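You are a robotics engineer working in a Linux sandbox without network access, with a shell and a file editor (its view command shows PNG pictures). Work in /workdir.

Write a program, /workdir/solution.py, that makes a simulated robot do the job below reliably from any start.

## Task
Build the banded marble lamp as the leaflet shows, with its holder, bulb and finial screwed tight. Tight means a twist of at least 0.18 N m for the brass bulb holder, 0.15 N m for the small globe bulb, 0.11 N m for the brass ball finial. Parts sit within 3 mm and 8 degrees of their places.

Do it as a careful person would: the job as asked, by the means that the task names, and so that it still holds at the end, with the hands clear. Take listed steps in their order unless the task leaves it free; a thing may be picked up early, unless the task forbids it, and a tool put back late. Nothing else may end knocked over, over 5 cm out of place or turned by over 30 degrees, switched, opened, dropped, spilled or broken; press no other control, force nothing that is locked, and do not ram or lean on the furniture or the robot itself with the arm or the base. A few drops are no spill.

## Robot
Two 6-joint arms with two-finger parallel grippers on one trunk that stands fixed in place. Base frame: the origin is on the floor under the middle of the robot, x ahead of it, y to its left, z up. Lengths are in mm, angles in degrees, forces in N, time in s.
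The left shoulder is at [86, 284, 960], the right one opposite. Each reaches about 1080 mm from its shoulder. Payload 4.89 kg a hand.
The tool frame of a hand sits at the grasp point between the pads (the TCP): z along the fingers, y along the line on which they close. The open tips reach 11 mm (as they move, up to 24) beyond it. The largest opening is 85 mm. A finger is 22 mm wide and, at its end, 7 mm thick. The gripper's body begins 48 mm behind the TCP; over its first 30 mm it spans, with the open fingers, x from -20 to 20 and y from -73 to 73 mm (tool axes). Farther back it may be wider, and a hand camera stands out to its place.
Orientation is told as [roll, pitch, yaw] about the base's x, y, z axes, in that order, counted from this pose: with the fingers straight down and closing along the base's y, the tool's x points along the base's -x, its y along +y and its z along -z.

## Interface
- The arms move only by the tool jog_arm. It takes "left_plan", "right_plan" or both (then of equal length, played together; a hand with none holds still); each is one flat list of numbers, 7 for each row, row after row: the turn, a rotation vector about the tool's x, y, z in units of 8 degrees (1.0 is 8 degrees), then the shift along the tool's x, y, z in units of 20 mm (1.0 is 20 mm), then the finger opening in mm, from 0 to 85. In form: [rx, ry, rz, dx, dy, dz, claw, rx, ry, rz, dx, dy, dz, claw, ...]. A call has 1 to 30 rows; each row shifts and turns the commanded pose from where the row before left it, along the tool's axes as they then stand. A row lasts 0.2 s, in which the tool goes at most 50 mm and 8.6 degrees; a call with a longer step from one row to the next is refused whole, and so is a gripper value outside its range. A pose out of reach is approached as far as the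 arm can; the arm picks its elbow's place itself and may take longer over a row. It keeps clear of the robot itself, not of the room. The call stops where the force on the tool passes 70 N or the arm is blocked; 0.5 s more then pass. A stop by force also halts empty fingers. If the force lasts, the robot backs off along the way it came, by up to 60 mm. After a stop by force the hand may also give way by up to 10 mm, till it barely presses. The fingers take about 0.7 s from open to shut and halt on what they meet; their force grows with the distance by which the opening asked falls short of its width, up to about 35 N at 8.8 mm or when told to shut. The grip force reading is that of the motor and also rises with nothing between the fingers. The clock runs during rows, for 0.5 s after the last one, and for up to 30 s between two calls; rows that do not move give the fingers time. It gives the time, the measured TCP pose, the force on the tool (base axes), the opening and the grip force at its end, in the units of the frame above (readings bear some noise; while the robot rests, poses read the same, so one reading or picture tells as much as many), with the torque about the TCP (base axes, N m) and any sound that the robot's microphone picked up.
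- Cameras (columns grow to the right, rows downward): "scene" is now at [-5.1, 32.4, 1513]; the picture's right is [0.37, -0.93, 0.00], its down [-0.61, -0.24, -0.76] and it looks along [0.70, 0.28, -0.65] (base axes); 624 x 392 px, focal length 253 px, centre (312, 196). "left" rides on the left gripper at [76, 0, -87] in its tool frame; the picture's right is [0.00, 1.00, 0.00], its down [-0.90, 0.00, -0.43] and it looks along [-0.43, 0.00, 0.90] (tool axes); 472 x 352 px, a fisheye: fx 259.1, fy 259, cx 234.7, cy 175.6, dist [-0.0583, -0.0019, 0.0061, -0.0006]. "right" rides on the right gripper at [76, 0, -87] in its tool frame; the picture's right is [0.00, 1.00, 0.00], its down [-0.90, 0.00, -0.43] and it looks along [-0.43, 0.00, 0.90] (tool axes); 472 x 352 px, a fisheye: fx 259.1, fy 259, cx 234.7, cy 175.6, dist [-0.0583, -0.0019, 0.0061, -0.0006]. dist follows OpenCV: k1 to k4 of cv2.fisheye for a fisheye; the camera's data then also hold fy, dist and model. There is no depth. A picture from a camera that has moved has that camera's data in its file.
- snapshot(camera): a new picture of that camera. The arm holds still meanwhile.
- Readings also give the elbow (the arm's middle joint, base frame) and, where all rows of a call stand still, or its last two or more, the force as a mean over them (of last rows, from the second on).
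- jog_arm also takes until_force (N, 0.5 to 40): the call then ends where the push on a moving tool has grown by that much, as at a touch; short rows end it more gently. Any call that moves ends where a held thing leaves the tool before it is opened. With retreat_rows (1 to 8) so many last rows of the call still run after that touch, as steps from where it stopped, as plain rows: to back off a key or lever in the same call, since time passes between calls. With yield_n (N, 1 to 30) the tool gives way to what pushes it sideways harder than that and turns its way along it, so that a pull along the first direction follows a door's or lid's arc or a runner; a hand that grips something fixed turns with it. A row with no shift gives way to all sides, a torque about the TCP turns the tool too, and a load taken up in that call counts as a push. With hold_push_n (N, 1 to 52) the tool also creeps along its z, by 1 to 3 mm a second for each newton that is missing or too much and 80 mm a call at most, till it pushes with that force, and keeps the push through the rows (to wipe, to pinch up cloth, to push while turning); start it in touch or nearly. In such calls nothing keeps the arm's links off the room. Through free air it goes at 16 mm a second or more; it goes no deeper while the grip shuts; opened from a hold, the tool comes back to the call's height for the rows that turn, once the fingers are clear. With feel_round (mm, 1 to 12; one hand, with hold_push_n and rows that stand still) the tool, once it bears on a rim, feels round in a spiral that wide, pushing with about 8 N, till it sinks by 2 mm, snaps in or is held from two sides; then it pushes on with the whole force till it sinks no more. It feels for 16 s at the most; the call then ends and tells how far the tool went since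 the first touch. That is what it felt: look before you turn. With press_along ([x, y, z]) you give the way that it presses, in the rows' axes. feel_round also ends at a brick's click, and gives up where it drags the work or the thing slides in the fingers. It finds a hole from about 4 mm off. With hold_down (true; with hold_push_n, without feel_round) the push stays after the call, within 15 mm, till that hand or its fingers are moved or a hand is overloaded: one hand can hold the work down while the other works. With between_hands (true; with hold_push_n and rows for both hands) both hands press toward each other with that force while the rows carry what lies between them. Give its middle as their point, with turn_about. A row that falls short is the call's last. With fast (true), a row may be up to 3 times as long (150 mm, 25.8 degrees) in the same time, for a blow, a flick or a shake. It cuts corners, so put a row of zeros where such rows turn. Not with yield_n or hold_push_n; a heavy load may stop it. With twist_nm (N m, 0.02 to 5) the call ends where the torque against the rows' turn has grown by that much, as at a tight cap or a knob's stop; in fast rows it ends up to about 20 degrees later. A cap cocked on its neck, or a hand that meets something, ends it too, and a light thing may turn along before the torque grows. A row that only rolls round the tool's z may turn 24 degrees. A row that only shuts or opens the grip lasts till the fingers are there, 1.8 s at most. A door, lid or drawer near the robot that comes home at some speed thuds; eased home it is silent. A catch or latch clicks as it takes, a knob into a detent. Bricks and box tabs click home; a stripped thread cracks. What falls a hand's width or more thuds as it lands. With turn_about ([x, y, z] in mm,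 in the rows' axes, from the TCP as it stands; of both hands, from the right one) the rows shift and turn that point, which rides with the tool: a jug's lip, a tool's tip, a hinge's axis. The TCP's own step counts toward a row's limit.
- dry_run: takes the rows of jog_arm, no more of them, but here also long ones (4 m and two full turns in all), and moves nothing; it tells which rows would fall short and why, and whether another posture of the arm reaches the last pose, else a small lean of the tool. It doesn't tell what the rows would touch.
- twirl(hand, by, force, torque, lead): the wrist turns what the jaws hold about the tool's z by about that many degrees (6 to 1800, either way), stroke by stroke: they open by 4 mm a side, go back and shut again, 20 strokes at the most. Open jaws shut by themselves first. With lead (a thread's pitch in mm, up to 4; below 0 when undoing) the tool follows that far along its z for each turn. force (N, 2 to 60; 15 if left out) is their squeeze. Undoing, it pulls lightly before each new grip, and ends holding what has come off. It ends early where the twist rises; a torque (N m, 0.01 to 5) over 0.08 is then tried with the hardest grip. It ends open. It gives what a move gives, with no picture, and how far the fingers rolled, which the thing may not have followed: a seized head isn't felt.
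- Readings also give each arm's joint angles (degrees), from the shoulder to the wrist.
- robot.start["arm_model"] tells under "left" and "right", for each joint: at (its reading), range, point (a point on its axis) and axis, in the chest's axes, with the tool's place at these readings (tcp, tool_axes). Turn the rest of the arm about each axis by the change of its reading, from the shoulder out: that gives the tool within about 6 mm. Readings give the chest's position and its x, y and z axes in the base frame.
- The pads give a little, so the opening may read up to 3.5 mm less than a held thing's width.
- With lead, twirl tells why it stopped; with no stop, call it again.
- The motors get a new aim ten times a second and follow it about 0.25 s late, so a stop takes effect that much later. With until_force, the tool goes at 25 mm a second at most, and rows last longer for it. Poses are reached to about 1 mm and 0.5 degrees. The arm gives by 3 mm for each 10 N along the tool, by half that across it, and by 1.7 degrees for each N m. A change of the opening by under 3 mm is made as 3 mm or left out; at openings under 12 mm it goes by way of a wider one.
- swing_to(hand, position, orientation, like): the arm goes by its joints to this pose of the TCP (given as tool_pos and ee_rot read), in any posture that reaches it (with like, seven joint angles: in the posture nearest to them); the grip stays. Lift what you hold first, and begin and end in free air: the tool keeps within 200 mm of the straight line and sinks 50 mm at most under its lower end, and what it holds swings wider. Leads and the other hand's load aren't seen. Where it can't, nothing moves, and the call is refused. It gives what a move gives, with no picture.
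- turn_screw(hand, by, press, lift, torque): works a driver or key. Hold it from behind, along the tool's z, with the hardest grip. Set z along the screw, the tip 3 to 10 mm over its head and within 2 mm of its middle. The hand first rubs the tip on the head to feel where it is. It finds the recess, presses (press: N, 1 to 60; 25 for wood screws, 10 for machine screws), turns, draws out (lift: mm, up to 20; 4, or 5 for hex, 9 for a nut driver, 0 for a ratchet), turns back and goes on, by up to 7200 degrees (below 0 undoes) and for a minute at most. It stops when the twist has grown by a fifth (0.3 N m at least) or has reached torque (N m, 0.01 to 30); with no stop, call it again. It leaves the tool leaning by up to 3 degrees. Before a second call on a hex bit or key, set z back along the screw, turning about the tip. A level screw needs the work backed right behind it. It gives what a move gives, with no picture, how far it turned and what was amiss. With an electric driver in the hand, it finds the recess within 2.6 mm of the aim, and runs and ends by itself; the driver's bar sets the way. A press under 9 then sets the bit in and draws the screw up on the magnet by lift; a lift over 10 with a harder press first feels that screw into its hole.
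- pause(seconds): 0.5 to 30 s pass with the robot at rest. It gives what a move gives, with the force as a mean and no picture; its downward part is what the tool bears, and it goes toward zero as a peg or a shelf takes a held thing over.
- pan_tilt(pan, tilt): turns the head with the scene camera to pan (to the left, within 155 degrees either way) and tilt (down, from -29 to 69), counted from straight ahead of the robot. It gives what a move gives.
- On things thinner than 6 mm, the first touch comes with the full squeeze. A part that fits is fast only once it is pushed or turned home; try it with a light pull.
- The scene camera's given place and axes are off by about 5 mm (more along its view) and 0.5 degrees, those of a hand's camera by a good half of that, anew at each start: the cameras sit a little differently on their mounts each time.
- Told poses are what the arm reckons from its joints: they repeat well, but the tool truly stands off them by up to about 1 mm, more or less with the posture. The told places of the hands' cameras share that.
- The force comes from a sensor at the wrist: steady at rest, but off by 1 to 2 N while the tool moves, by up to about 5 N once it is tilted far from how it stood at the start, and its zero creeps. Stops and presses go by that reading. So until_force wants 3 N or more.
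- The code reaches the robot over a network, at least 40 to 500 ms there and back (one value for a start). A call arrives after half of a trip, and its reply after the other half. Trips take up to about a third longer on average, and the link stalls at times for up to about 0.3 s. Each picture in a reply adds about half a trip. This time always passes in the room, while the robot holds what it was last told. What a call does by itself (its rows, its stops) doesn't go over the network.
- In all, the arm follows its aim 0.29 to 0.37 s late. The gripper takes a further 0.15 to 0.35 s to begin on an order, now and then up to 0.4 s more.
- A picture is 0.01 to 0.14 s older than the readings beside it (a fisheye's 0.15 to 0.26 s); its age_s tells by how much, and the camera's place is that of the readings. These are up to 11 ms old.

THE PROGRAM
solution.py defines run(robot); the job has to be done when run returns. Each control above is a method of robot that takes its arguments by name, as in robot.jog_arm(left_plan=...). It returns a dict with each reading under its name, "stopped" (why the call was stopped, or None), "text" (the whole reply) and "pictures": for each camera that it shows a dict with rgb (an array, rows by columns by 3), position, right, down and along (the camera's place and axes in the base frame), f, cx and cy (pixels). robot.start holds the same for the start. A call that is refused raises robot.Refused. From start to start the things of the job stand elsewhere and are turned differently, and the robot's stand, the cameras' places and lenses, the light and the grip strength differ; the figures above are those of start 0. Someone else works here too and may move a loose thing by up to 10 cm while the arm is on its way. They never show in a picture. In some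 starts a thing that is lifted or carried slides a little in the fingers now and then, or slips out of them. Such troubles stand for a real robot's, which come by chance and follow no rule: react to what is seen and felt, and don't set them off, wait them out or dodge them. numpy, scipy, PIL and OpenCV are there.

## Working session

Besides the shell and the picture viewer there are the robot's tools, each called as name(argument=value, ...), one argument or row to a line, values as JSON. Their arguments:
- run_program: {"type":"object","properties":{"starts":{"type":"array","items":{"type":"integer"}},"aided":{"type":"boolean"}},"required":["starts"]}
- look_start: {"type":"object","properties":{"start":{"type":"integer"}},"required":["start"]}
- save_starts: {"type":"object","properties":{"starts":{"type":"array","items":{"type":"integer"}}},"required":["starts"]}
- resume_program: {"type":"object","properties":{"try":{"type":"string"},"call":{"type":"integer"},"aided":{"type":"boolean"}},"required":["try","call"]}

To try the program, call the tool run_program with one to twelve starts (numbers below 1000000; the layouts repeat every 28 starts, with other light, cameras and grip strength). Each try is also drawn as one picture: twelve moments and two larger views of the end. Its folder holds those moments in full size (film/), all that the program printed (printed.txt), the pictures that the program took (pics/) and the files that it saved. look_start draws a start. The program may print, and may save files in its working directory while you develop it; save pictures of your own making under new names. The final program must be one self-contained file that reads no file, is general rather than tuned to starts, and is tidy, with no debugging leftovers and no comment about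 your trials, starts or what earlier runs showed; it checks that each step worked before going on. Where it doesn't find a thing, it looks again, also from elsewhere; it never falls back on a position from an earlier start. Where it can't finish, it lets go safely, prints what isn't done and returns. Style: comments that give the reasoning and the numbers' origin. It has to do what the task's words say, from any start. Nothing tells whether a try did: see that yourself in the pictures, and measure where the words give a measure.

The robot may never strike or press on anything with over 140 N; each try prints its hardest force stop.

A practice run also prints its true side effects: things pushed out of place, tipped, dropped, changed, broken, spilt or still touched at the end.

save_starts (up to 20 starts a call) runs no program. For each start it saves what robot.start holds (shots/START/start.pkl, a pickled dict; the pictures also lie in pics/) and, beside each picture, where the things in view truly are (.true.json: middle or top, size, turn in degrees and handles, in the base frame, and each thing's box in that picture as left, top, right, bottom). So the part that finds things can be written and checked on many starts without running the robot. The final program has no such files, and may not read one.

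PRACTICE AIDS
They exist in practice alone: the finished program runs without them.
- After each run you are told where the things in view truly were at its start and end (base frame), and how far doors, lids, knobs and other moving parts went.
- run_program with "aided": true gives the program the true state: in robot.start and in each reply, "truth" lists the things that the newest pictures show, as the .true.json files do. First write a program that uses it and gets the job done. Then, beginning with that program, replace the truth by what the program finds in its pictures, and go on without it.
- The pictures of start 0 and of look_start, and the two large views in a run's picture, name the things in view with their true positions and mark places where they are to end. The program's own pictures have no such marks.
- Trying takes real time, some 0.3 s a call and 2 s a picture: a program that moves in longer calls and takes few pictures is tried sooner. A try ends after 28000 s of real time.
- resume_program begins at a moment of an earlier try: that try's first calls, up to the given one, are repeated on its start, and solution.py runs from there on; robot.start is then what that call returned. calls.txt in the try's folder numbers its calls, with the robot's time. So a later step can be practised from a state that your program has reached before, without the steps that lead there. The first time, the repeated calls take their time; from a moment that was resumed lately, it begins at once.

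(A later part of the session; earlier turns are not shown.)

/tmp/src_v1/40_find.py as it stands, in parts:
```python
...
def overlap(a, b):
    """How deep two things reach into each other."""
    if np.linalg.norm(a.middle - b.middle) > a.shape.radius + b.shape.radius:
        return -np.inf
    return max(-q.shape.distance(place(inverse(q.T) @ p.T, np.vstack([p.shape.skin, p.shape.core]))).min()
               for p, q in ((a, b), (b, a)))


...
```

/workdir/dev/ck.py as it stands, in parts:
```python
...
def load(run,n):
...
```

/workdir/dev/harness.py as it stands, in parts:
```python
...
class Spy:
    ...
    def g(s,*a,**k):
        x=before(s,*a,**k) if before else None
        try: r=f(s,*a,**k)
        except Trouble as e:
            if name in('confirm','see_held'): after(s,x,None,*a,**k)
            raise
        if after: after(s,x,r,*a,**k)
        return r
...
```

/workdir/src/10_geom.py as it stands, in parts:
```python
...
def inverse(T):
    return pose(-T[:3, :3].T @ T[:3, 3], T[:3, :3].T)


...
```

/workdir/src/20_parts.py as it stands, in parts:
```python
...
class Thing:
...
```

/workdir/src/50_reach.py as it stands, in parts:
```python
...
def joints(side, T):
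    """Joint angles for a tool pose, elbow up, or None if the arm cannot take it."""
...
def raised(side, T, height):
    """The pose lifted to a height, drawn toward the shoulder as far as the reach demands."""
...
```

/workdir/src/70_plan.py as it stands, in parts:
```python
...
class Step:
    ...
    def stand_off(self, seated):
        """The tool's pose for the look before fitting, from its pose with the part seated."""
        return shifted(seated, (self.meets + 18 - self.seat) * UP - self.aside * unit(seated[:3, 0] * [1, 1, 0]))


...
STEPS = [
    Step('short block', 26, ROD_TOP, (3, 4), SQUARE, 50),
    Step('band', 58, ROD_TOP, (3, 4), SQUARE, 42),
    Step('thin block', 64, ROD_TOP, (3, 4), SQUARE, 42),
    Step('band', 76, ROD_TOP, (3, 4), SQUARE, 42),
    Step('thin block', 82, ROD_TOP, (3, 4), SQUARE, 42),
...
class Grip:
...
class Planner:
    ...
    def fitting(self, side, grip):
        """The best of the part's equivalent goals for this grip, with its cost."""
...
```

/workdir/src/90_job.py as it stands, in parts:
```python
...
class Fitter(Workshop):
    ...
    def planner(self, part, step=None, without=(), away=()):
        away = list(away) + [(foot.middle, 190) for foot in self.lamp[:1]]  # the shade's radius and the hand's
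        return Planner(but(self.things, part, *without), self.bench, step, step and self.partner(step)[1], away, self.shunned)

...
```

```bash
cd /workdir; cat src/90_job.py; cat dev/harness.py
```

```text
# ======================================================================================
# Building the lamp
# ======================================================================================

SCREWED = ('holder', 'bulb', 'finial')
PATIENCE = 12  # moves and surveys spent on one step before the robot gives up


def upright(thing):
    return thing.T[2, 2] > 0.9


def reaches(side, point):
    """Whether the hand gets to a point while pointing straight down."""
    return joints(side, pose(point, hand_down())) is not None


def hosts(side, step, base, others):
    """Whether this arm can fit the step's part to a foot at base."""
    planner = Planner(others, None, step, base)
    return any(planner.fitting(side, grip) for grip in grips(Thing(step.kind, base)) if grip.lean in step.leans[:2])


def gap_to(site, thing):
    if np.linalg.norm(thing.middle - site.middle) > thing.shape.radius + 170:
        return np.inf
    return site.shape.distance(place(inverse(site.T) @ thing.T, thing.shape.skin)).min()


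def in_the_way(site, others, gap=16.0):
    return [thing for thing in others if thing.kind not in FIXED + ('harp',) and gap_to(site, thing) < gap]


def sites(bench, foot, others):
    """Poses for the foot, those first that leave room around it and take the fewest extra moves."""
    fixed = [thing for thing in others if thing.kind in FIXED]
    room = room_map(bench, fixed)
    fetchers = {thing: {side for side in SIDES if reaches(side, thing.middle + HOVER * UP)} or set(SIDES) for thing in others}
    options = []
    for T in [foot.T] + [pose((x, y, TABLE)) for x in range(670, 860, 12) for y in range(-300, 350, 12)]:
        site, space = Thing('foot', T), room[tuple(np.clip(cell_of(T[:3, 3]), 0, np.subtract(GRID_SIZE, 1)))]
        if space < 64 or any(gap_to(site, thing) < 8 for thing in fixed):
            continue
        # The hand is highest with the harp, and for the parts up to the bulb never above 280 mm.
        high, low = ({side for side in SIDES if reaches(side, T[:3, 3] + height * UP)} for height in (380, 280))
        fitters = {step.kind: high if step.kind in ('harp', 'shade', 'finial') else low for step in STEPS}
        handed_over = [thing.kind for thing in others if thing.kind in fitters and not fetchers[thing] & fitters[thing.kind]]
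        if high and 'harp' not in handed_over:  # it stands nowhere but in its stand
            # What lies on its side has to be picked up and stood upright in any case.
            moves = sum(0.1 if thing.kind in SCREWED else 1 for thing in in_the_way(site, others))
            moves += len(handed_over) + (T is not foot.T) - 0.5 * (len(high) + len(low))
            options.append((moves - min(space, 130) / 25, site, fitters))
    for _, site, fitters in sorted(options, key=lambda option: option[0]):
        staying = but(others, *in_the_way(site, others)) + [site]
        if all(hosts(side, step, site.T, staying) for step in STEPS for side in fitters[step.kind]):
            yield site


class Fitter(Workshop):
    def __init__(self, robot):
        super().__init__(robot)
        self.shunned = []  # poses of the tool at which something went wrong

    def base(self):
        """The frame of the part last fitted, at the height of the foot's underside."""
        return self.lamp[-1].T @ pose(-([0] + [step.seat for step in STEPS])[len(self.lamp) - 1] * UP)

    def partner(self, step):
        """What this step's part goes onto, and the frame from which its heights count."""
        if step in STEPS:
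            return self.lamp, self.base()
        stand = self.loose('stand')
        if not stand:
            raise Trouble('the stand is not to be seen')
        return stand, stand[0].T @ pose(STOWING[step.kind][1] * X)

    def planner(self, part, step=None, without=(), away=()):
        away = list(away) + [(foot.middle, 190) for foot in self.lamp[:1]]  # the shade's radius and the hand's
        return Planner(but(self.things, part, *without), self.bench, step, step and self.partner(step)[1], away, self.shunned)

    # ---- single moves, each of which checks that it worked

    def pick(self, arm, part, grip):
        arm.opening = grip.opening
        self.go(arm, hover_over(part.T @ grip.G))
        view = arm.look()
        self.confirm([part], [view])
        for thing in self.vanished(view, [part]):
            raise Trouble(f'the {thing.kind} has been moved', thing)
        T = part.T @ grip.G
        self.shunned.append(T)  # till the part is up
        if arm.feel(between(T, hover_over(T), 20)[0]) > 3 or arm.feel(T) > 1.5:
            raise Trouble(f'the fingers met something at the {part.kind}', part)
        off = (inverse(T) @ arm.tool)[:3, 3] * [1, 0, 1]  # closing centres the part between the pads
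        arm.fingers(0)
        if arm.empty or not grip.width - 4.5 < arm.width < grip.width + 3.5:
            raise Trouble(f'the fingers shut to {arm.width} mm on the {part.kind}', part)
        arm.held, arm.in_hand, arm.source = part, inverse(grip.G @ pose(off)), part.T
        # The foot weighs 9 N and no other part over 3 N: a harder pull would lift what the part is caught on.
        if arm.feel(shifted(arm.tool, 22 * UP), force=25 if part.kind == 'foot' else 9) > 3:
            arm.feel(T)
            self.release(arm)
            raise Trouble(f'the {part.kind} is caught', part)
        self.shunned.pop()
        arm.follow([shifted(arm.tool, (HOVER - 22) * UP)], step=15)

    def release(self, arm):
        arm.held = None
        arm.fingers(opening_for(arm.width))

    def put(self, arm, T):
        """Set the held part down on the bench."""
        part = arm.held
        self.go(arm, hover_over(T @ inverse(arm.in_hand)))
        self.see_held(arm, arm.look())
        tool = T @ inverse(arm.in_hand)
        arm.follow([shifted(tool, (HOVER - 10) * UP)], step=15, rest=0)
        if not 0.5 < arm.feel(shifted(tool, -7 * UP), step=4) < 13:
            self.shunned.append(tool)
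            raise Trouble(f'the {part.kind} did not meet the bench where it should')
        self.release(arm)
        part.T, part.level = T, True
        arm.follow([hover_over(arm.tool)], step=15, rest=2)
        self.confirm([part], [arm.look()])

    def mate(self, arm, step, goal):
        """Lower the held part onto its partner till it is home; returns the pose of its seat."""
        part, on_base = arm.held, inverse(self.partner(step)[1]) @ goal

        def tool_at(height):
            T = shifted(self.partner(step)[1] @ on_base, (height - step.seat) * UP)
            tool = T @ inverse(arm.in_hand)
            # Twirling turns about the tool's z, so that has to be plumb.
            return turned(tool, align(tool[:3, 2], -UP), T[:3, 3]) if step.thread else tool

        def height():
            return part.T[2, 3] - TABLE

        def sink():
            arm.feel(shifted(arm.tool, (step.rests - 7 - height()) * UP))
            if step.home < height() < step.home + 6:  # it may only have slid in the fingers
                self.see_held(arm, arm.look())
            return height() < step.home

        for _ in range(3):
            self.go(arm, step.stand_off(tool_at(step.seat)))
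            # Part and partner in one picture: what is left of the camera's errors shifts both alike.
            view = arm.look()
            self.see_held(arm, view)
            self.confirm(self.partner(step)[0], [view])
            if step.thread and angle(arm.in_hand[:3, 2], -UP) > 4:
                raise Trouble(f'the {part.kind} sits askew in the fingers')
            for over in (18, 8, 4):  # each short move ends nearer its aim than a long one does
                arm.follow([tool_at(step.meets + over)], step=15)
            stuck_at = np.inf
            while not sink():
                if height() > stuck_at - 2:
                    break
                stuck_at = height()
                arm.feel_round()
            else:
                if height() < step.rests - 5:
                    raise Trouble(f'the {part.kind} met nothing', *self.partner(step)[0][:1])
                return self.partner(step)[1] @ on_base
            arm.feel(shifted(arm.tool, (step.meets + 18 - height()) * UP), force=12)
        raise Trouble(f'the {part.kind} does not go on')

    def screw(self, arm, step):
        """Twirl the part till it is tight. The turns that this takes show whether it ran down its thread."""
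        part, thread, arm.held = arm.held, step.thread, None
        turns, rolled, torque = 360 * (step.rests - step.seat) / thread.pitch, 0, thread.asked
        for _ in range(8):
            more, stopped = arm.twirl(np.clip(turns + 540 - rolled, 90, 1800), torque, thread.pitch)
            rolled += more
            if stopped and 'torque asked for' in stopped:
                if rolled > 0.6 * turns:
                    return
                break
            if stopped:  # the fingers slip before the twist is reached: a smaller margin has to do
                torque = max(0.85 * torque, 1.3 * thread.needed)
            elif rolled > turns + 700:
                break
        self.unscrew(arm, step, part, rolled)
        raise Trouble(f'the {part.kind} does not run on its thread', part)

    def unscrew(self, arm, step, part, turns):
        """Undo a part; twirl ends holding it once it has come off."""
        rolled = 0
        while rolled < turns + 720 and arm.width > PINCH[part.kind][1] + 3:
            rolled += max(arm.twirl(-900, 1.5 * step.thread.asked, step.thread.pitch)[0], 300)
        arm.fingers(0)
        arm.held = part

    def attach(self, arm, step, goal):
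        part = arm.held
        seat = self.mate(arm, step, goal)
        if step.thread:
            self.screw(arm, step)
            seat = self.base() @ pose(step.seat * UP)
        else:
            self.release(arm)
        part.T, part.level = seat, True
        if step in STEPS:
            self.lamp.append(part)
        arm.follow([backed(arm.tool)], step=15, rest=2)
        view = arm.look()
        self.confirm(self.lamp if step in STEPS else self.partner(step)[0] + [part], [view])
        self.check_seated(part, view)

    def check_seated(self, part, view):
        pass

    # ---- setting up

    def set_up_foot(self):
        """Make the next move toward standing the foot where both arms can work on it."""
        if not self.loose('foot'):
            raise Trouble('the foot is not to be seen')
        foot = self.loose('foot')[0]
        others = but(self.things, foot)
        for site in itertools.islice(sites(self.bench, foot, others), 20):
            # A part lying near the lamp would leave the leaning hand no room.
            lying_near = [thing for thing in in_the_way(site, others, 65) if thing.kind in SCREWED and not upright(thing)]
            if any(self.shift_aside(thing, [(site.middle, 190)]) for thing in in_the_way(site, others) + lying_near):
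                return
            if not in_the_way(site, others, 8) and (site.T is foot.T or self.move_foot(foot, site, others)):
                self.lamp = [foot]
                return
        raise Trouble('there is no place to build the lamp')

    def move_foot(self, foot, site, others):
        """Carry the foot by its rod, under which its weight hangs plumb."""
        ways = []
        for cost, side, grip in self.planner(foot).picks(foot, range(-2, 5)):
            for yaw in SQUARE if can_grip(side, foot, grip, others) else ():
                there = Thing('foot', site.T @ pose(R=turn(UP, yaw)))
                if can_grip(side, there, grip, others):
                    ways.append((cost + strain(joints(side, there.T @ grip.G)) + abs(grip.lean - 1) / 4
                                 + angle(there.T[:3, 0], foot.T[:3, 0]) / 180, side, grip, there.T))
        if ways:
            _, side, grip, T = min(ways, key=lambda way: way[0])
            self.pick(self.arms[side], foot, grip)
            self.put(self.arms[side], T)
        return bool(ways)

    # ---- fitting the parts

    def begin(self, step, part, regrips):
        """Carry out the first move of a plan with so many regrips, if there is such a plan."""
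        plan = lifts_off(part, but(self.things, part)) and self.planner(part, step).plan(part, regrips)
        if plan:
            side, grip, T = plan[0]
            self.pick(self.arms[side], part, grip)
            if regrips:
                self.put(self.arms[side], T)
            else:
                self.attach(self.arms[side], step, T)
        return bool(plan)

    def advance(self, step):
        """Make the next move toward fitting this step's part."""
        parts = self.loose(step.kind)
        if not parts:
            raise Trouble(f'no {step.kind} is to be seen')
        for part in parts:
            self.inspect(part)
        if step.kind in STOWING and not upright(parts[0]):
            step = STOWING[step.kind][0]
        if not any(self.begin(step, part, regrips) for regrips in range(3) for part in parts):
            self.make_room(step, parts)

    def make_room(self, step, parts):
        """Move a loose neighbour that keeps the hand from a part."""
        pairs = [(part, other) for part in parts for other in but(self.loose(), part)
                 if other.kind not in FIXED + ('harp',) and np.linalg.norm(other.middle - part.middle) < 130 + other.shape.radius]
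        for part, other in sorted(pairs, key=lambda pair: np.linalg.norm(pair[0].middle - pair[1].middle)):
            planner = self.planner(part, step, [other])
            if lifts_off(part, planner.others) and (planner.plan(part, 0) or planner.plan(part, 1)):
                if self.shift_aside(other, [(part.middle, 170)]):
                    return
        raise Trouble(f'no grip on the {step.kind} is free', *parts)

    def shift_aside(self, thing, away):
        """Put a thing elsewhere, upright if that can be had in one move."""
        if not lifts_off(thing, but(self.things, thing)):
            return False
        self.inspect(thing)
        if thing.kind == 'bulb' and not upright(thing) and self.begin(STOWING['bulb'][0], thing, 0):
            return True
        for side, grip, there in self.planner(thing, away=away).placings(thing, ways_up(thing)):
            self.pick(self.arms[side], thing, grip)
            self.put(self.arms[side], there.T)
            return True
        return False

    # ---- when something goes wrong

    def rise(self, arm):
        """Straight up, the way it came down, till the hand and its load are clear of everything."""
        others = but(self.things, arm.held)
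        for lift in range(0, 200, 15):
            T = shifted(arm.tool, lift * UP)
            if joints(arm.side, shifted(T, 15 * UP)) is None:
                break
            load = 30 if arm.held is None else load_gap(Thing(arm.held.kind, T @ arm.in_hand), others)
            if bench_gap(T, arm.width) > 45 and min(load, hand_gap(T, arm.width, others)) > 8:
                break
        if lift:
            arm.feel(T, force=25)

    def set_down(self, arm):
        """Leave what the hand holds where it can be picked up again."""
        part, grip = arm.held, Grip(inverse(arm.in_hand), 0, arm.width)
        picks = [(0, arm.side, grip)]
        for _, _, there in self.planner(part).placings(part, ways_up(Thing(part.kind, arm.source)), picks):
            return self.put(arm, there.T)
        if part.kind in STOWING and not any(stand.doubted for stand in self.loose('stand')):
            step = STOWING[part.kind][0]
            fitting = self.planner(part, step).fitting(arm.side, grip)
            if fitting:
                return self.attach(arm, step, fitting[1])
        for _, _, there in self.planner(part).placings(part, [part.T[2, :3]], picks):
            return self.put(arm, there.T)
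        raise Trouble(f'there is no place for the {part.kind}')

    def clear_hands(self):
        for arm in self.arms.values():
            if arm.held is not None and arm.empty:
                self.things.remove(arm.held)
                self.lost_at, arm.held = arm.held.middle, None
            if arm.held is None and arm.opening == 0:
                self.release(arm)
            self.rise(arm)
            if arm.held is not None:
                self.set_down(arm)

    def next_move(self):
        if not self.lamp:
            return self.set_up_foot()
        step = STEPS[len(self.lamp) - 1]
        # The finial is stood up while the lamp is still low and leaves the arms room.
        lying = step.kind == 'harp' and any(not upright(finial) for finial in self.loose('finial'))
        return self.advance(STEPS[-1] if lying else step)

    def build(self):
        moves, unsure = collections.Counter(), True
        while len(self.lamp) <= len(STEPS) and moves[len(self.lamp)] < PATIENCE:
            moves[len(self.lamp)] += 1
            try:
                if unsure:
                    self.clear_hands()
                    self.survey()
                    unsure = False
                else:
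                    self.next_move()
            except Trouble as trouble:
                print(f'{trouble}; looking again')
                unsure = True
        self.finish()

    def finish(self):
        try:
            self.clear_hands()
            for arm in self.arms.values():
                self.park(arm)
        except Trouble as trouble:
            print(trouble)
        undone = [step.kind for step in STEPS[max(len(self.lamp) - 1, 0):]]
        print('not fitted: ' + ', '.join(undone) if undone else 'the lamp is built, and holder, bulb and finial are tight')


def run(robot):
    Fitter(robot).build()


# ---------------- dev harness (not in the final file) ----------------
import pickle, time, os, traceback, json
np.set_printoptions(precision=1, suppress=True, linewidth=200)
KIND={'marble lamp foot':'foot','short marble block':'short block','brass band':'band','thin marble block':'thin block','tall marble block':'tall block','harp saddle':'saddle','brass lamp harp':'harp','small lampshade':'shade','brass bulb holder':'holder','small globe bulb':'bulb','brass ball finial':'finial','oak parts stand':'stand','oak peg board':'peg board'}
class Dev:
    n=0;job=None;log=None;truth=[];looks=[];t=0
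def note(*a):
    Dev.log.write(f'[{Dev.n} {Dev.t:.0f}s] '+' '.join(str(x) for x in a)+'\n');Dev.log.flush()
class Spy:
    def __init__(s,r): s.r=r;s.start=r.start;s.Refused=r.Refused
    def __getattr__(s,name):
        def f(**k):
            try: o=getattr(s.r,name)(**k)
            except s.r.Refused as e: note('REFUSED',name,e);raise
            Dev.n+=1
            if o.get('truth'): Dev.truth=o['truth']
            if name!='snapshot':
                Dev.t=o['time_s'];h='left' if 'left_plan' in k or k.get('hand')=='left' else 'right'
                opt={a:(np.round(b,2).tolist() if a!='hand' else b) for a,b in k.items() if 'plan' not in a}
                note('   ',name[:5],h[0],len(k.get(h+'_plan',[]))//7,opt or '',o[h+'_tool_pos'],o[h+'_ee_rot'],'F',o[h+'_contact_force'],'T',o[h+'_torque'],'w',o[h+'_grip_width'],(o['stopped'] or '')[:400 if name=='twirl' else 75],
                  {a:v for a,v in o.items() if not a.startswith(('left_','right_','chest','head','time','text','truth','pictures','stopped','left joints','right joints'))} or '')
            return o
        return f
def state(j):
    ix={id(t):i for i,t in enumerate(j.things)}
    return dict(n=Dev.n,things=[dict(kind=t.kind,T=t.T,level=t.level,inspected=t.inspected,doubted=t.doubted) for t in j.things],extra=dict(shunned=j.shunned,lost_at=getattr(j,'lost_at',None)),source={h:a.source for h,a in j.arms.items()},lamp=[ix[id(t)] for t in j.lamp],bench=None if j.bench is None else np.packbits(j.bench),
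      arms={h:(a.mount.error,a.opening,ix.get(id(a.held)),a.in_hand) for h,a in j.arms.items()})
def restore(j,S):
    Dev.n=S['n'];j.things=[]
    for d in S['things']:
        t=Thing(d['kind'],d['T'],d['level']);t.inspected=d['inspected'];t.doubted=d.get('doubted',False);j.things.append(t)
    j.lamp=[j.things[i] for i in S['lamp']];j.bench=None if S['bench'] is None else np.unpackbits(S['bench']).reshape(GRID_SIZE)
    j.__dict__.update(S.get('extra',{}))
    for h,(e,o,i,H) in S['arms'].items():
        j.arms[h].source=S.get('source',{}).get(h)
        a=j.arms[h];a.mount.correct(e-a.mount.error);a.opening=o;a.held=None if i is None else j.things[i];a.in_hand=H
def err(t):
    c=[a for a in Dev.truth if KIND.get(a['name'])==t.kind]
    if not c: return ''
    a=min(c,key=lambda a:np.linalg.norm(t.middle-a['centre']))
    return f"err {t.middle-a['centre']} tilt {angle(t.T[:3,2],UP):.0f}/{a['tilt']} yaw {(bearing(t.T[:3,0])-a['yaw']+45)%90-45:.1f}"
def wrap(cls,name,before=None,after=None):
    f=getattr(cls,name)
    def g(s,*a,**k):
        x=before(s,*a,**k) if before else None
        try: r=f(s,*a,**k)
        except Trouble as e:
            if name in('confirm','see_held'): after(s,x,None,*a,**k)
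            raise
        if after: after(s,x,r,*a,**k)
        return r
    setattr(cls,name,g)
def install():
    def looked(s,x,v):
        pickle.dump(dict(state(Dev.job),side=s.side,tool=v.tool,opening=v.opening,jpg=cv2.imencode('.png',v.rgb)[1],cam=dict(f=v.focal[0],fy=v.focal[1],cx=v.centre[0],cy=v.centre[1],dist=v.dist),truth=Dev.truth,bench=None),Dev.looks);Dev.looks.flush();note('    look')
    wrap(Arm,'look',None,looked)
    def ck(s,*a,**k):
        pickle.dump(state(s),open(f'ck{Dev.n}.pkl','wb'));note('CKPT',len(s.lamp),getattr(a[0],'kind','') if a else '',f'cpu {time.process_time():.0f}')
    wrap(Fitter,'next_move',ck);wrap(Fitter,'clear_hands',ck)
    wrap(Fitter,'pick',lambda s,a,p,g:note('PICK',p.kind,a.side,'lean',g.lean,'w',g.width,p.middle))
    wrap(Fitter,'put',lambda s,a,T:note('PUT',T[:3,3],T[2,:3]))
    wrap(Fitter,'mate',lambda s,a,st,*r:note('MATE',st.kind),lambda s,x,r,a,st,*b:note('  reached',round(a.held.T[2,3]-TABLE,1),'of',st.rests))
    wrap(Fitter,'check_seated',lambda s,p,v:note('  SEATED',p.kind,round(merit(p,[v],s.things) or 0,2),round(support([p],[v],s.things) or 0,2),err(p)))
    wrap(Arm,'feel_round',lambda s:note('FEELROUND',s.held.kind,round(s.held.T[2,3]-TABLE,1)))
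    wrap(Workshop,'confirm',lambda s,g,v:g[0].T,lambda s,x,r,g,v:note('  confirm',g[0].kind,len(g),'moved',g[0].T[:3,3]-x[:3,3],turn_vector(g[0].T[:3,:3]@x[:3,:3].T),'sup',round(support(g,v,s.things) or 0,2),err(g[0]),err(g[-1]) if len(g)>1 else ''))
    wrap(Workshop,'see_held',lambda s,a,v:(a.held.T,support([a.held],[v],s.things)),lambda s,x,r,a,v:note('  held moved',a.held.middle-place(x[0],a.held.shape.middle),turn_vector(a.held.T[:3,:3]@x[0][:3,:3].T),'sup',round(x[1] or 0,2),round(r or 0,2),err(a.held)))
    wrap(Workshop,'survey',None,lambda s,x,r:note('SURVEY missing',missing(s.things),[(t.kind,round(t.score,2)) for t in s.things],{h:a.mount.error for h,a in s.arms.items()}))
    old=Trouble.__init__
    Trouble.__init__=lambda s,m,*d:(old(s,m,*d),note('TROUBLE',m))[0]
def run(robot):
    Dev.log=open('log.txt','w');Dev.looks=open('looks.pkl','wb');install()
    Dev.job=j=Fitter(Spy(robot))
    if RESUME: restore(j,pickle.load(open(RESUME,'rb')))
    try: MAIN(j)
    except BaseException: print(traceback.format_exc()[-200:]);note(traceback.format_exc())
    print('lamp',len(j.lamp),f'{Dev.t:.0f}s cpu {time.process_time():.0f}')
RESUME=None
def MAIN(j): j.build()
```

```bash
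cd /workdir; cat dev/ck.py dev/t28.py dev/t29.py dev/build.sh dev/lg.sh; cat dev/lk.py; cat dev/dv.py; cat dev/t20.py
```

```text
"""load(run,n) -> Fitter with state, no robot"""
from dv import *
class FakeRobot:
    Refused=Exception
    def __init__(s):
        s.start={}
        for h in SIDES:
            s.start.update({h+'_tool_pos':PARK[h][:3,3],h+'_ee_rot':[0,0,0],h+'_grip_width':85,h+'_joint angles':np.insert(joints(h,PARK[h]),2,0)})
def load(run,n):
    S=pickle.load(open(f'/workdir/runs/{run}/ck{n}.pkl','rb'));j=Fitter(FakeRobot());j.things=[]
    for d in S['things']:
        t=Thing(d['kind'],d['T'],d['level']);t.inspected=d['inspected'];j.things.append(t)
    j.lamp=[j.things[i] for i in S['lamp']];j.bench=np.unpackbits(S['bench']).reshape(GRID_SIZE)
    for h,(e,o,i,H) in S['arms'].items():
        a=j.arms[h];a.mount.correct(e-a.mount.error);a.opening=o;a.held=None if i is None else j.things[i];a.in_hand=H
    return j
from ck import *
n=sorted(int(f.split('ck')[-1][:-4]) for f in glob.glob('/workdir/runs/011_start3/ck*'))[-2]
j=load('011_start3',n);print(n,len(j.lamp))
def pick(s,arm,part,grip): print('pick',arm.side,part.kind,grip.lean);raise SystemExit
Fitter.pick=pick;Fitter.inspect=lambda s,t:None
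t=time.time()
try:j.next_move()
except SystemExit:print(time.time()-t)
from ck import *
for run,n,side,p,r in (('020_start38',247,'left',[887.0,116.0,822.4],[0.0,32.7,137.3]),('020_start38',247,'left',[888.4,115.3,776.1],[-.5,33.2,136.5]),('020_start35',None,'right',[798.6,174.8,770.7],[0.1,39.4,-169.6])):
    if n is None: n=max(k for k in [int(f.split('ck')[-1][:-4]) for f in glob.glob(f'/workdir/runs/{run}/ck*')] if k<310)
    j=load(run,n);T=pose(p,hand_down(*r[::-1]));q=joints(side,T);sp=posture(side,q)[1]
    print(run,q,'gap',arm_gap(sp,j.things));print(sp[[0,8,9,17,18,26,27,35]].round())
    for t in j.things:
        d=cdist(sp,place(t.T,t.shape.skin));i=np.unravel_index(d.argmin(),d.shape)
        if d.min()<110:print('  ',t.kind,round(d.min()),'bone',i[0]//9,i[0]%9,sp[i[0]],place(t.T,t.shape.skin)[i[1]])
#!/bin/bash
# build.sh final | build.sh [resume ckpt|-] [extra.py]
cd /workdir
if [ "$1" = final ]; then cat src/*.py > solution.py; exit; fi
cat src/*.py dev/harness.py > solution.py
[ -n "$1" ] && [ "$1" != - ] && echo "RESUME='/workdir/runs/$1'" >> solution.py
[ -n "$2" ] && cat dev/$2 >> solution.py
python3 -m py_compile solution.py && echo built
#!/bin/bash
# lg.sh run from to : log lines between call numbers
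awk -v a=${2:-0} -v b=${3:-99999} '{n=substr($1,2)+0} n>=a && n<=b' /workdir/runs/$1/log.txt | sed 's/array(//g; s/np.float64//g; s/, /,/g; s/stopped in row/STOP/; s/the force on the tool changed by as much.*asked/touch/; s/the force on the tool changed by .*/touch/' | cut -c1-${4:-230}
"""lk.py run n1 n2 ... [-k zoom] [-b kind:radius] [-raw]: overlays of logged looks"""
from dv import *
def looks_of(run):
    f=open(glob.glob(f'/workdir/runs/{run}*/looks.pkl')[0] if '_' not in run else f'/workdir/runs/{run}/looks.pkl','rb');o=[]
    while True:
        try:o.append(pickle.load(f))
        except EOFError:return o
def view_of(L):
    m=Mount();m.correct(L['arms'][L['side']][0])
    return View(dict(L['cam'],rgb=cv2.imdecode(L['jpg'],1)),L['side'],L['tool'],L['opening'],m)
def things_of(L): return [Thing(d['kind'],d['T'],d['level']) for d in L['things']]
if __name__=='__main__':
    a=sys.argv[1:];k=1;box=None;raw='-raw' in a;a=[x for x in a if x!='-raw'];cols=None
    if '-k' in a:i=a.index('-k');k=float(a[i+1]);del a[i:i+2]
    if '-c' in a:i=a.index('-c');cols=int(a[i+1]);del a[i:i+2]
    if '-b' in a:i=a.index('-b');box=a[i+1].split(':');del a[i:i+2]
    ims=[]
    for x in a:
        if '_' in x: LL={L['n']:L for L in looks_of(x)};r=x;continue
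        L=LL[int(x)];v=view_of(L);TH=things_of(L);b=None
        if box:
            c=place(v.tool,[0,0,15]) if box[0]=='tcp' else min([t.middle for t in TH if t.kind.startswith(box[0])],key=lambda p:np.linalg.norm(p-v.tool[:3,3]))
            b=(c,float(box[1]))
        ims.append(label(overlay(v,[] if raw else TH,k,b),f'{r[-7:]} {x}'))
    grid(ims,cols or max(1,min(len(ims),int(1900/ims[0].shape[1]))))
"""dev helpers: load src modules, load logs"""
import glob,pickle,json,time,sys
exec(''.join(open(f).read() for f in sorted(glob.glob('/workdir/src/*.py'))))
from vlib import grid,label,face,plane
np.set_printoptions(precision=2,suppress=True,linewidth=200)
KIND={'marble lamp foot':'foot','short marble block':'short block','brass band':'band','thin marble block':'thin block','tall marble block':'tall block','harp saddle':'saddle','brass lamp harp':'harp','small lampshade':'shade','brass bulb holder':'holder','small globe bulb':'bulb','brass ball finial':'finial','oak parts stand':'stand','oak peg board':'peg board'}
def truth(s):
    T={}
    for c in ('scene','left','right'):
        for t in json.load(open(f'/workdir/shots/{s%28}/pics/000_{c}.true.json'))['things']: T[(t['name'],tuple(t['centre']))]=t
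    return [dict(t,kind=KIND[t['name']]) for t in T.values() if t['name'] in KIND]
def mounts(): return {'left':Mount(),'right':Mount()}
def survey_views(s,M,run='007'):
    return [View(p,h,pose(*T),w,M[h]) for h,T,w,p in pickle.load(open(f'/workdir/runs/{run}_start{s}/log.pkl','rb'))]
def overlay(v,things,k=3,box=None,hand=False,others=None):
    im=cv2.resize(v.rgb,None,fx=k,fy=k,interpolation=cv2.INTER_CUBIC)
    for t in things:
        P,_=v.contour(t,things if others is None else others)
        for u in v.project(P): cv2.circle(im,tuple(((u+.5)*k-.5).round().astype(int).tolist()),1 if k>3 else 0,(255,0,0),-1)
    if hand:
        for s in v.hand:
            c=s.corners; P=np.vstack([line(a,b,4,True) for a,b in itertools.combinations(c,2)])
            cv2.polylines(im,[cv2.convexHull((v.project(place(v.tool,P))*k).astype(np.int32))],True,(0,255,255))
    if box is not None:
        u=v.project(np.array(box[0],float))*k;r=int(box[1]*k)
        im=cv2.getRectSubPix(im,(2*r,2*r),(float(round(u[0]))+.5,float(round(u[1]))+.5))
    return im
def lying_thing(kind,c,az,tilt,level=True):
    R=turn(UP,az)@turn(Y,tilt);return Thing(kind,pose(np.array(c)-R@SHAPES[kind].middle,R),level)
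def true_things(s,kinds=('foot','short block','tall block','thin block','band','shade','peg board','stand')):
    out=[]
    for t in truth(s):
        if t['kind'] in kinds:
            R=turn(UP,t['yaw']);out.append(Thing(t['kind'],pose([*t['centre'][:2],t['foot_top_z'][0]],R)))
    return out
def close_views(M):
    return [(n,t,View(p,h,pose(*T),85,M[h])) for n,h,t,p,T in pickle.load(open('/workdir/runs/005_start0/log.pkl','rb'))[6:]]
def gauge(v,o,u,w,x0,x1,z0,z1,k,step=10):
    a=x0+(np.arange(int((x1-x0)*k))+.5)/k;b=z1-(np.arange(int((z1-z0)*k))+.5)/k
    m=v.project(o+a[None,:,None]*u+b[:,None,None]*w).astype(np.float32)
    im=cv2.remap(v.rgb,m[...,0],m[...,1],cv2.INTER_CUBIC);g=im.copy()
    for x in range(-200,200,step): cv2.line(g,(int((x-x0)*k),0),(int((x-x0)*k),2000),(255,0,255) if x%50==0 else (0,0,255))
    for z in range(-200,200,step): cv2.line(g,(0,int((z1-z)*k)),(2000,int((z1-z)*k)),(255,0,255) if z%50==0 else (0,0,255));cv2.putText(im,str(z),(0,int((z1-z)*k)),0,.4,(255,255,255))
    return cv2.addWeighted(im,.8,g,.2,0)
def world(s):
    E,TT=pickle.load(open(f'/tmp/w{s}.pkl','rb'));M=mounts()
    for h in M: M[h].correct(E[h])
    return M,survey_views(s,M),[Thing(*a) for a in TT]
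from dv import *
for s in range(28):
    M,V,TH=world(0) if s==0 else (M,V,TH)
    if s==0:bench=Ground(V).bench
    TH=true_things(s,('foot','short block','tall block','thin block','band','shade','peg board','stand','saddle','harp'))
    TH+=[lying_thing(t['kind'],t['centre'],0,90) for t in truth(s) if t['kind'] in('holder','bulb','finial')]
    foot=of_kind(TH,'foot')[0];o=but(TH,foot);t0=time.time()
    S=next(sites(bench,foot,o),None)
    print(s,'foot',foot.T[:2,3],'site',S and (S.T[:2,3],[round(min(999,gap_to(S,t))) for t in o if t.kind in FIXED],[t.kind for t in in_the_way(S,o)]),f'{time.time()-t0:.1f}s')
```

```bash
cd /workdir; ls runs | tail -15
```

```text
017_start0
018_start0
019_start0
020_start28
020_start29
020_start30
020_start31
020_start32
020_start33
020_start34
020_start35
020_start36
020_start37
020_start38
020_start39
```

```bash
cd /workdir; for s in 31 33 35 36; do echo == $s; grep -n -B12 -m1 "no free way" runs/020_start$s/log.txt | sed 's/array(//g; s/np.float64//g; s/, /,/g' | cut -c1-210; done
```

```text
== 31
484-[345 1082s]     look
485-[345 1082s]   confirm harp 1 moved [0.  0.1 0. ] [ 0. -0. -0.] sup 0.67 err [0.5 0.9 1. ] tilt 2/1 yaw 0.2 
486-[345 1082s] PICK harp right lean 0 w 21 [ 739.5 -285.1  818. ]
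487-[346 1086s]     jog_a r 10  [742.6,-287.2,931.2] [1.7,0.1,63.2] F [0.3,-0.5,-0.5] T [0.1,0.05,0.01] w 35.6  
488-[347 1086s]     look
489-[347 1086s]   confirm harp 1 moved [ 0.4 -1.3 -0.1] [-0.5 -0.2 -0.5] sup 0.76 err [0.6 0.2 0.9] tilt 2/1 yaw -0.3 
490-[348 1089s]     jog_a r 8 {'until_force': 5.0} [742.4,-286.2,895.6] [1.7,0.1,62.7] F [0.5,0.0,0.3] T [0.02,0.07,0.03] w 35.6  
491-[349 1090s]     jog_a r 4 {'until_force': 5.0} [740.5,-286.1,877.2] [1.4,0.5,62.7] F [0.2,0.1,0.3] T [0.01,0.03,0.02] w 35.6  
492-[350 1093s]     jog_a r 3  [740.5,-286.1,877.2] [1.4,0.5,62.7] F [0.4,0.1,0.5] T [0.02,0.07,0.03] w 21.6  
493-[351 1094s]     jog_a r 5 {'until_force': 9} [740.8,-286.2,899.2] [1.4,0.5,62.7] F [0.0,-0.2,-1.1] T [0.07,-0.01,0.01] w 21.6  
494-[352 1096s]     jog_a r 4  [740.8,-286.0,932.4] [1.4,0.5,62.7] F [0.2,0.3,-0.4] T [-0.01,0.03,0.01] w 21.6  
495-[352 1096s] MATE harp
496:[352 1096s] TROUBLE the right arm finds no free way
== 33
410-[284 891s]   confirm harp 1 moved [ 0. -0. -0.] [-0. -0. -0.] sup 0.72 err [-0.7 -0.3  0.4] tilt 2/1 yaw -0.6 
411-[284 891s] PICK harp right lean 0 w 21 [ 655.3 -262.3  817.4]
412-[285 899s]     jog_a r 30  [658.8,-263.3,930.7] [-1.7,-0.5,-114.6] F [0.6,0.4,0.4] T [-0.05,0.08,-0.02] w 35.1  
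413-[286 900s]     jog_a r 2  [658.8,-263.3,930.7] [-1.7,-0.5,-114.6] F [0.3,0.1,0.1] T [-0.01,0.04,-0.02] w 35.1  
414-[287 900s]     look
415-[287 900s]   confirm harp 1 moved [ 1.4 -1.3 -0.3] [-0.5 -0.7 -0.9] sup 0.68 err [-0.2 -1.   0.2] tilt 1/1 yaw -1.5 
416-[288 903s]     jog_a r 8 {'until_force': 5.0} [657.1,-263.2,895.1] [-0.6,-0.5,-115.6] F [0.4,0.0,0.9] T [0.01,0.05,0.0] w 35.1  
417-[289 904s]     jog_a r 4 {'until_force': 5.0} [657.2,-262.6,875.9] [-0.4,-0.9,-115.6] F [0.1,0.1,0.4] T [-0.01,0.02,-0.01] w 35.1  
418-[290 906s]     jog_a r 3  [657.3,-262.5,875.9] [-0.8,-1.2,-115.6] F [0.3,0.2,0.8] T [0.01,0.03,0.0] w 21.7  
419-[291 908s]     jog_a r 5 {'until_force': 9} [656.7,-262.6,898.4] [-0.8,-1.2,-115.6] F [0.5,0.5,-0.4] T [-0.06,0.06,-0.01] w 21.7  
420-[292 910s]     jog_a r 4  [656.0,-262.7,931.4] [-0.8,-1.2,-115.6] F [0.7,-0.6,-0.2] T [0.09,0.1,-0.02] w 21.7  
421-[292 910s] MATE harp
422:[292 910s] TROUBLE the right arm finds no free way
== 35
495-[351 1115s]   confirm harp 1 moved [ 0.  0. -0.] [ 0.  0. -0.] sup 0.68 err [ 0.4 -0.2  0.8] tilt 1/1 yaw 0.1 
496-[351 1115s] PICK harp right lean 0 w 21 [ 775.4 -272.2  817.8]
497-[352 1123s]     jog_a r 30  [777.7,-272.0,931.8] [-1.1,-0.9,-108.7] F [-0.3,-0.1,-0.9] T [0.06,-0.01,0.01] w 35.5  
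498-[353 1124s]     jog_a r 1  [777.7,-272.0,931.8] [-1.1,-0.9,-108.7] F [-0.2,-0.2,-1.0] T [0.09,0.0,0.01] w 35.5  
499-[354 1124s]     look
500-[354 1124s]   confirm harp 1 moved [ 0.4 -0.2 -0.1] [-0.1 -0.4 -1. ] sup 0.62 err [ 0.4 -0.3  0.7] tilt 1/1 yaw -0.8 
501-[355 1127s]     jog_a r 8 {'until_force': 5.0} [776.8,-272.0,895.5] [-0.9,-0.3,-109.7] F [-0.5,0.4,-0.5] T [0.0,-0.04,0.03] w 35.5  
502-[356 1129s]     jog_a r 4 {'until_force': 5.0} [776.4,-272.0,876.6] [-0.7,-0.7,-109.7] F [-1.0,-0.2,-0.3] T [0.08,-0.11,0.02] w 35.5  
503-[357 1131s]     jog_a r 3  [776.4,-272.1,876.8] [-0.6,-0.7,-110.2] F [-0.5,-0.7,-0.4] T [0.13,-0.09,0.02] w 21.6  
504-[358 1133s]     jog_a r 5 {'until_force': 9} [776.1,-272.4,899.0] [-0.7,-0.7,-110.2] F [-0.5,0.1,-0.9] T [0.03,-0.04,0.01] w 21.6  
505-[359 1134s]     jog_a r 4  [776.5,-272.5,931.8] [-0.7,-0.7,-110.2] F [-0.5,0.1,-0.8] T [0.02,-0.03,0.02] w 21.6  
506-[359 1134s] MATE harp
507:[359 1134s] TROUBLE the right arm finds no free way
== 36
415-[287 899s]   confirm harp 1 moved [0.  0.1 0. ] [ 0.  0. -0.] sup 0.72 err [-0.2  0.9  0.5] tilt 1/1 yaw -0.6 
416-[287 899s] PICK harp right lean 0 w 21 [ 672.8 -219.1  817.5]
417-[288 907s]     jog_a r 30  [673.7,-218.8,930.7] [-0.9,-0.7,-105.2] F [0.1,0.0,0.4] T [0.01,0.0,-0.01] w 34.9  
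418-[289 908s]     jog_a r 1  [673.7,-218.8,930.7] [-0.9,-0.7,-105.2] F [-0.2,0.0,0.6] T [0.02,-0.04,0.0] w 34.9  
419-[290 908s]     look
420-[290 908s]   confirm harp 1 moved [ 0.7  0.7 -0.1] [ 0.3 -0.6 -0.4] sup 0.67 err [-0.2  1.2  0.4] tilt 1/1 yaw -1.0 
421-[291 910s]     jog_a r 8 {'until_force': 5.0} [674.3,-218.5,895.0] [-0.4,-0.6,-106.2] F [-0.2,0.1,0.6] T [0.0,-0.04,0.01] w 34.9  
422-[292 912s]     jog_a r 4 {'until_force': 5.0} [673.5,-218.4,876.2] [-0.4,-0.6,-106.2] F [-0.1,-0.1,0.8] T [0.05,-0.03,0.0] w 34.9  
423-[293 913s]     jog_a r 3  [673.7,-218.4,876.3] [-0.9,-0.7,-106.2] F [0.1,-0.2,0.7] T [0.08,-0.03,0.0] w 21.6  
424-[294 915s]     jog_a r 5 {'until_force': 9} [673.6,-218.6,898.6] [-0.9,-0.7,-106.2] F [-0.5,0.0,-0.9] T [0.03,-0.09,0.0] w 21.6  
425-[295 917s]     jog_a r 4  [673.7,-218.6,931.4] [-0.9,-0.7,-106.2] F [-0.2,-0.1,-0.3] T [0.03,-0.05,-0.01] w 21.6  
426-[295 917s] MATE harp
427:[295 917s] TROUBLE the right arm finds no free way
```

```bash
cd /workdir/dev; cat > t30.py <<'E'
from ck import *
import re
for run,n in (('020_start31',352),('020_start33',292),('020_start35',359),('020_start36',295)):
    j=load(run,n);arm=j.arms['right'];part=arm.held;step=STEPS[10]
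    pl=j.planner(part,step);g=Grip(inverse(arm.in_hand),0,21)
    c,goal=pl.fitting('right',g)
    T=step.stand_off(goal@g.G);start=part.T@g.G
    print(run,'goal',T[:3,3],joints('right',T),'start',start[:3,3],joints('right',start))
    for name,P in (('start',start),('goal',T)):
        car=Thing('harp',P@arm.in_hand)
        print('  ',name,'load',[(t.kind,round(-overlap(car,t),1)) for t in j.things if t is not part and -overlap(car,t)<25])
    for h in range(930,1290,35):
        o=raised('right',T,h);u=raised('right',start,h);print('   ',h,None if o is None else o[:3,3],None if u is None else u[:3,3])
E
python3 t30.py
```

```text
020_start31 goal [ 731.29  -22.96 1050.25] [ 20.71  40.57  48.06  88.64  89.99 -44.06] start [ 740.8 -286.   932.4] [ -0.07  31.61  80.12 110.25  89.8  -62.77]
   start load []
   goal load [('saddle', np.float64(18.0)), ('holder', np.float64(18.6)), ('bulb', np.float64(10.1))]
    930 [ 731.29  -22.96 1050.25] [ 740.8 -286.   932.4]
    965 [ 731.29  -22.96 1050.25] [ 740.8 -286.   965. ]
    1000 [ 731.29  -22.96 1050.25] [ 740.8 -286.  1000. ]
    1035 [ 731.29  -22.96 1050.25] [ 740.8 -286.  1035. ]
    1070 [ 731.29  -22.96 1070.  ] [ 740.8 -286.  1070. ]
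    1105 [ 731.29  -22.96 1105.  ] [ 740.8 -286.  1105. ]
    1140 [ 731.29  -22.96 1140.  ] [ 740.8 -286.  1140. ]
    1175 [ 714.07  -33.14 1175.  ] [ 740.8 -286.  1175. ]
    1210 [ 696.86  -43.32 1210.  ] [ 740.8 -286.  1210. ]
    1245 [ 679.64  -53.5  1245.  ] [ 740.8 -286.  1245. ]
    1280 [ 645.22  -73.87 1280.  ] [ 721.18 -289.86 1280.  ]
020_start33 goal [ 740.5    -1.34 1049.72] [ 21.94  44.25  41.77  86.02  89.98 -40.19] start [ 656.  -262.7  931.4] [  2.5   21.94  95.18 115.85  90.68 118.12]
   start load []
   goal load [('holder', np.float64(18.6)), ('bulb', np.float64(10.1)), ('saddle', np.float64(18.0))]
    930 [ 740.5    -1.34 1049.72] [ 656.  -262.7  931.4]
    965 [ 740.5    -1.34 1049.72] [ 656.  -262.7  965. ]
    1000 [ 740.5    -1.34 1049.72] [ 656.  -262.7 1000. ]
    1035 [ 740.5    -1.34 1049.72] [ 656.  -262.7 1035. ]
    1070 [ 740.5    -1.34 1070.  ] [ 656.  -262.7 1070. ]
    1105 [ 740.5    -1.34 1105.  ] [ 656.  -262.7 1105. ]
    1140 [ 740.5    -1.34 1140.  ] [ 656.  -262.7 1140. ]
    1175 [ 723.46  -11.82 1175.  ] [ 656.  -262.7 1175. ]
    1210 [ 689.39  -32.78 1210.  ] [ 656.  -262.7 1210. ]
    1245 [ 672.36  -43.26 1245.  ] [ 656.  -262.7 1245. ]
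    1280 [ 638.29  -64.22 1280.  ] [ 656.  -262.7 1280. ]
020_start35 goal [ 743.38   -0.9  1049.94] [ 21.89  44.82  40.73  85.54  89.98 138.08] start [ 776.5 -272.5  931.8] [  1.21  36.42  72.43 107.94  90.4  111.42]
   start load []
   goal load [('saddle', np.float64(18.0)), ('bulb', np.float64(10.1)), ('holder', np.float64(18.6))]
    930 [ 743.38   -0.9  1049.94] [ 776.5 -272.5  931.8]
    965 [ 743.38   -0.9  1049.94] [ 776.5 -272.5  965. ]
    1000 [ 743.38   -0.9  1049.94] [ 776.5 -272.5 1000. ]
    1035 [ 743.38   -0.9  1049.94] [ 776.5 -272.5 1035. ]
    1070 [ 743.38   -0.9  1070.  ] [ 776.5 -272.5 1070. ]
    1105 [ 743.38   -0.9  1105.  ] [ 776.5 -272.5 1105. ]
    1140 [ 726.33  -11.35 1140.  ] [ 776.5 -272.5 1140. ]
    1175 [ 709.29  -21.81 1175.  ] [ 776.5 -272.5 1175. ]
    1210 [ 692.24  -32.26 1210.  ] [ 776.5 -272.5 1210. ]
    1245 [ 675.19  -42.72 1245.  ] [ 756.91 -276.53 1245.  ]
    1280 [ 641.09  -63.63 1280.  ] [ 717.73 -284.6  1280.  ]
020_start36 goal [ 724.1    13.29 1049.76] [ 23.39  43.04  43.88  86.93  89.99 -39.48] start [ 673.7 -218.6  931.4] [  6.31  25.47  89.97 114.34  90.3  112.52]
   start load []
   goal load [('holder', np.float64(18.6)), ('saddle', np.float64(18.0)), ('bulb', np.float64(10.1))]
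    930 [ 724.1    13.29 1049.76] [ 673.7 -218.6  931.4]
    965 [ 724.1    13.29 1049.76] [ 673.7 -218.6  965. ]
    1000 [ 724.1    13.29 1049.76] [ 673.7 -218.6 1000. ]
    1035 [ 724.1    13.29 1049.76] [ 673.7 -218.6 1035. ]
    1070 [ 724.1    13.29 1070.  ] [ 673.7 -218.6 1070. ]
    1105 [ 724.1    13.29 1105.  ] [ 673.7 -218.6 1105. ]
    1140 [ 724.1    13.29 1140.  ] [ 673.7 -218.6 1140. ]
    1175 [ 707.35    2.36 1175.  ] [ 673.7 -218.6 1175. ]
    1210 [ 690.6    -8.57 1210.  ] [ 673.7 -218.6 1210. ]
    1245 [ 657.1   -30.42 1245.  ] [ 673.7 -218.6 1245. ]
    1280 [ 640.35  -41.35 1280.  ] [ 673.7 -218.6 1280. ]
```

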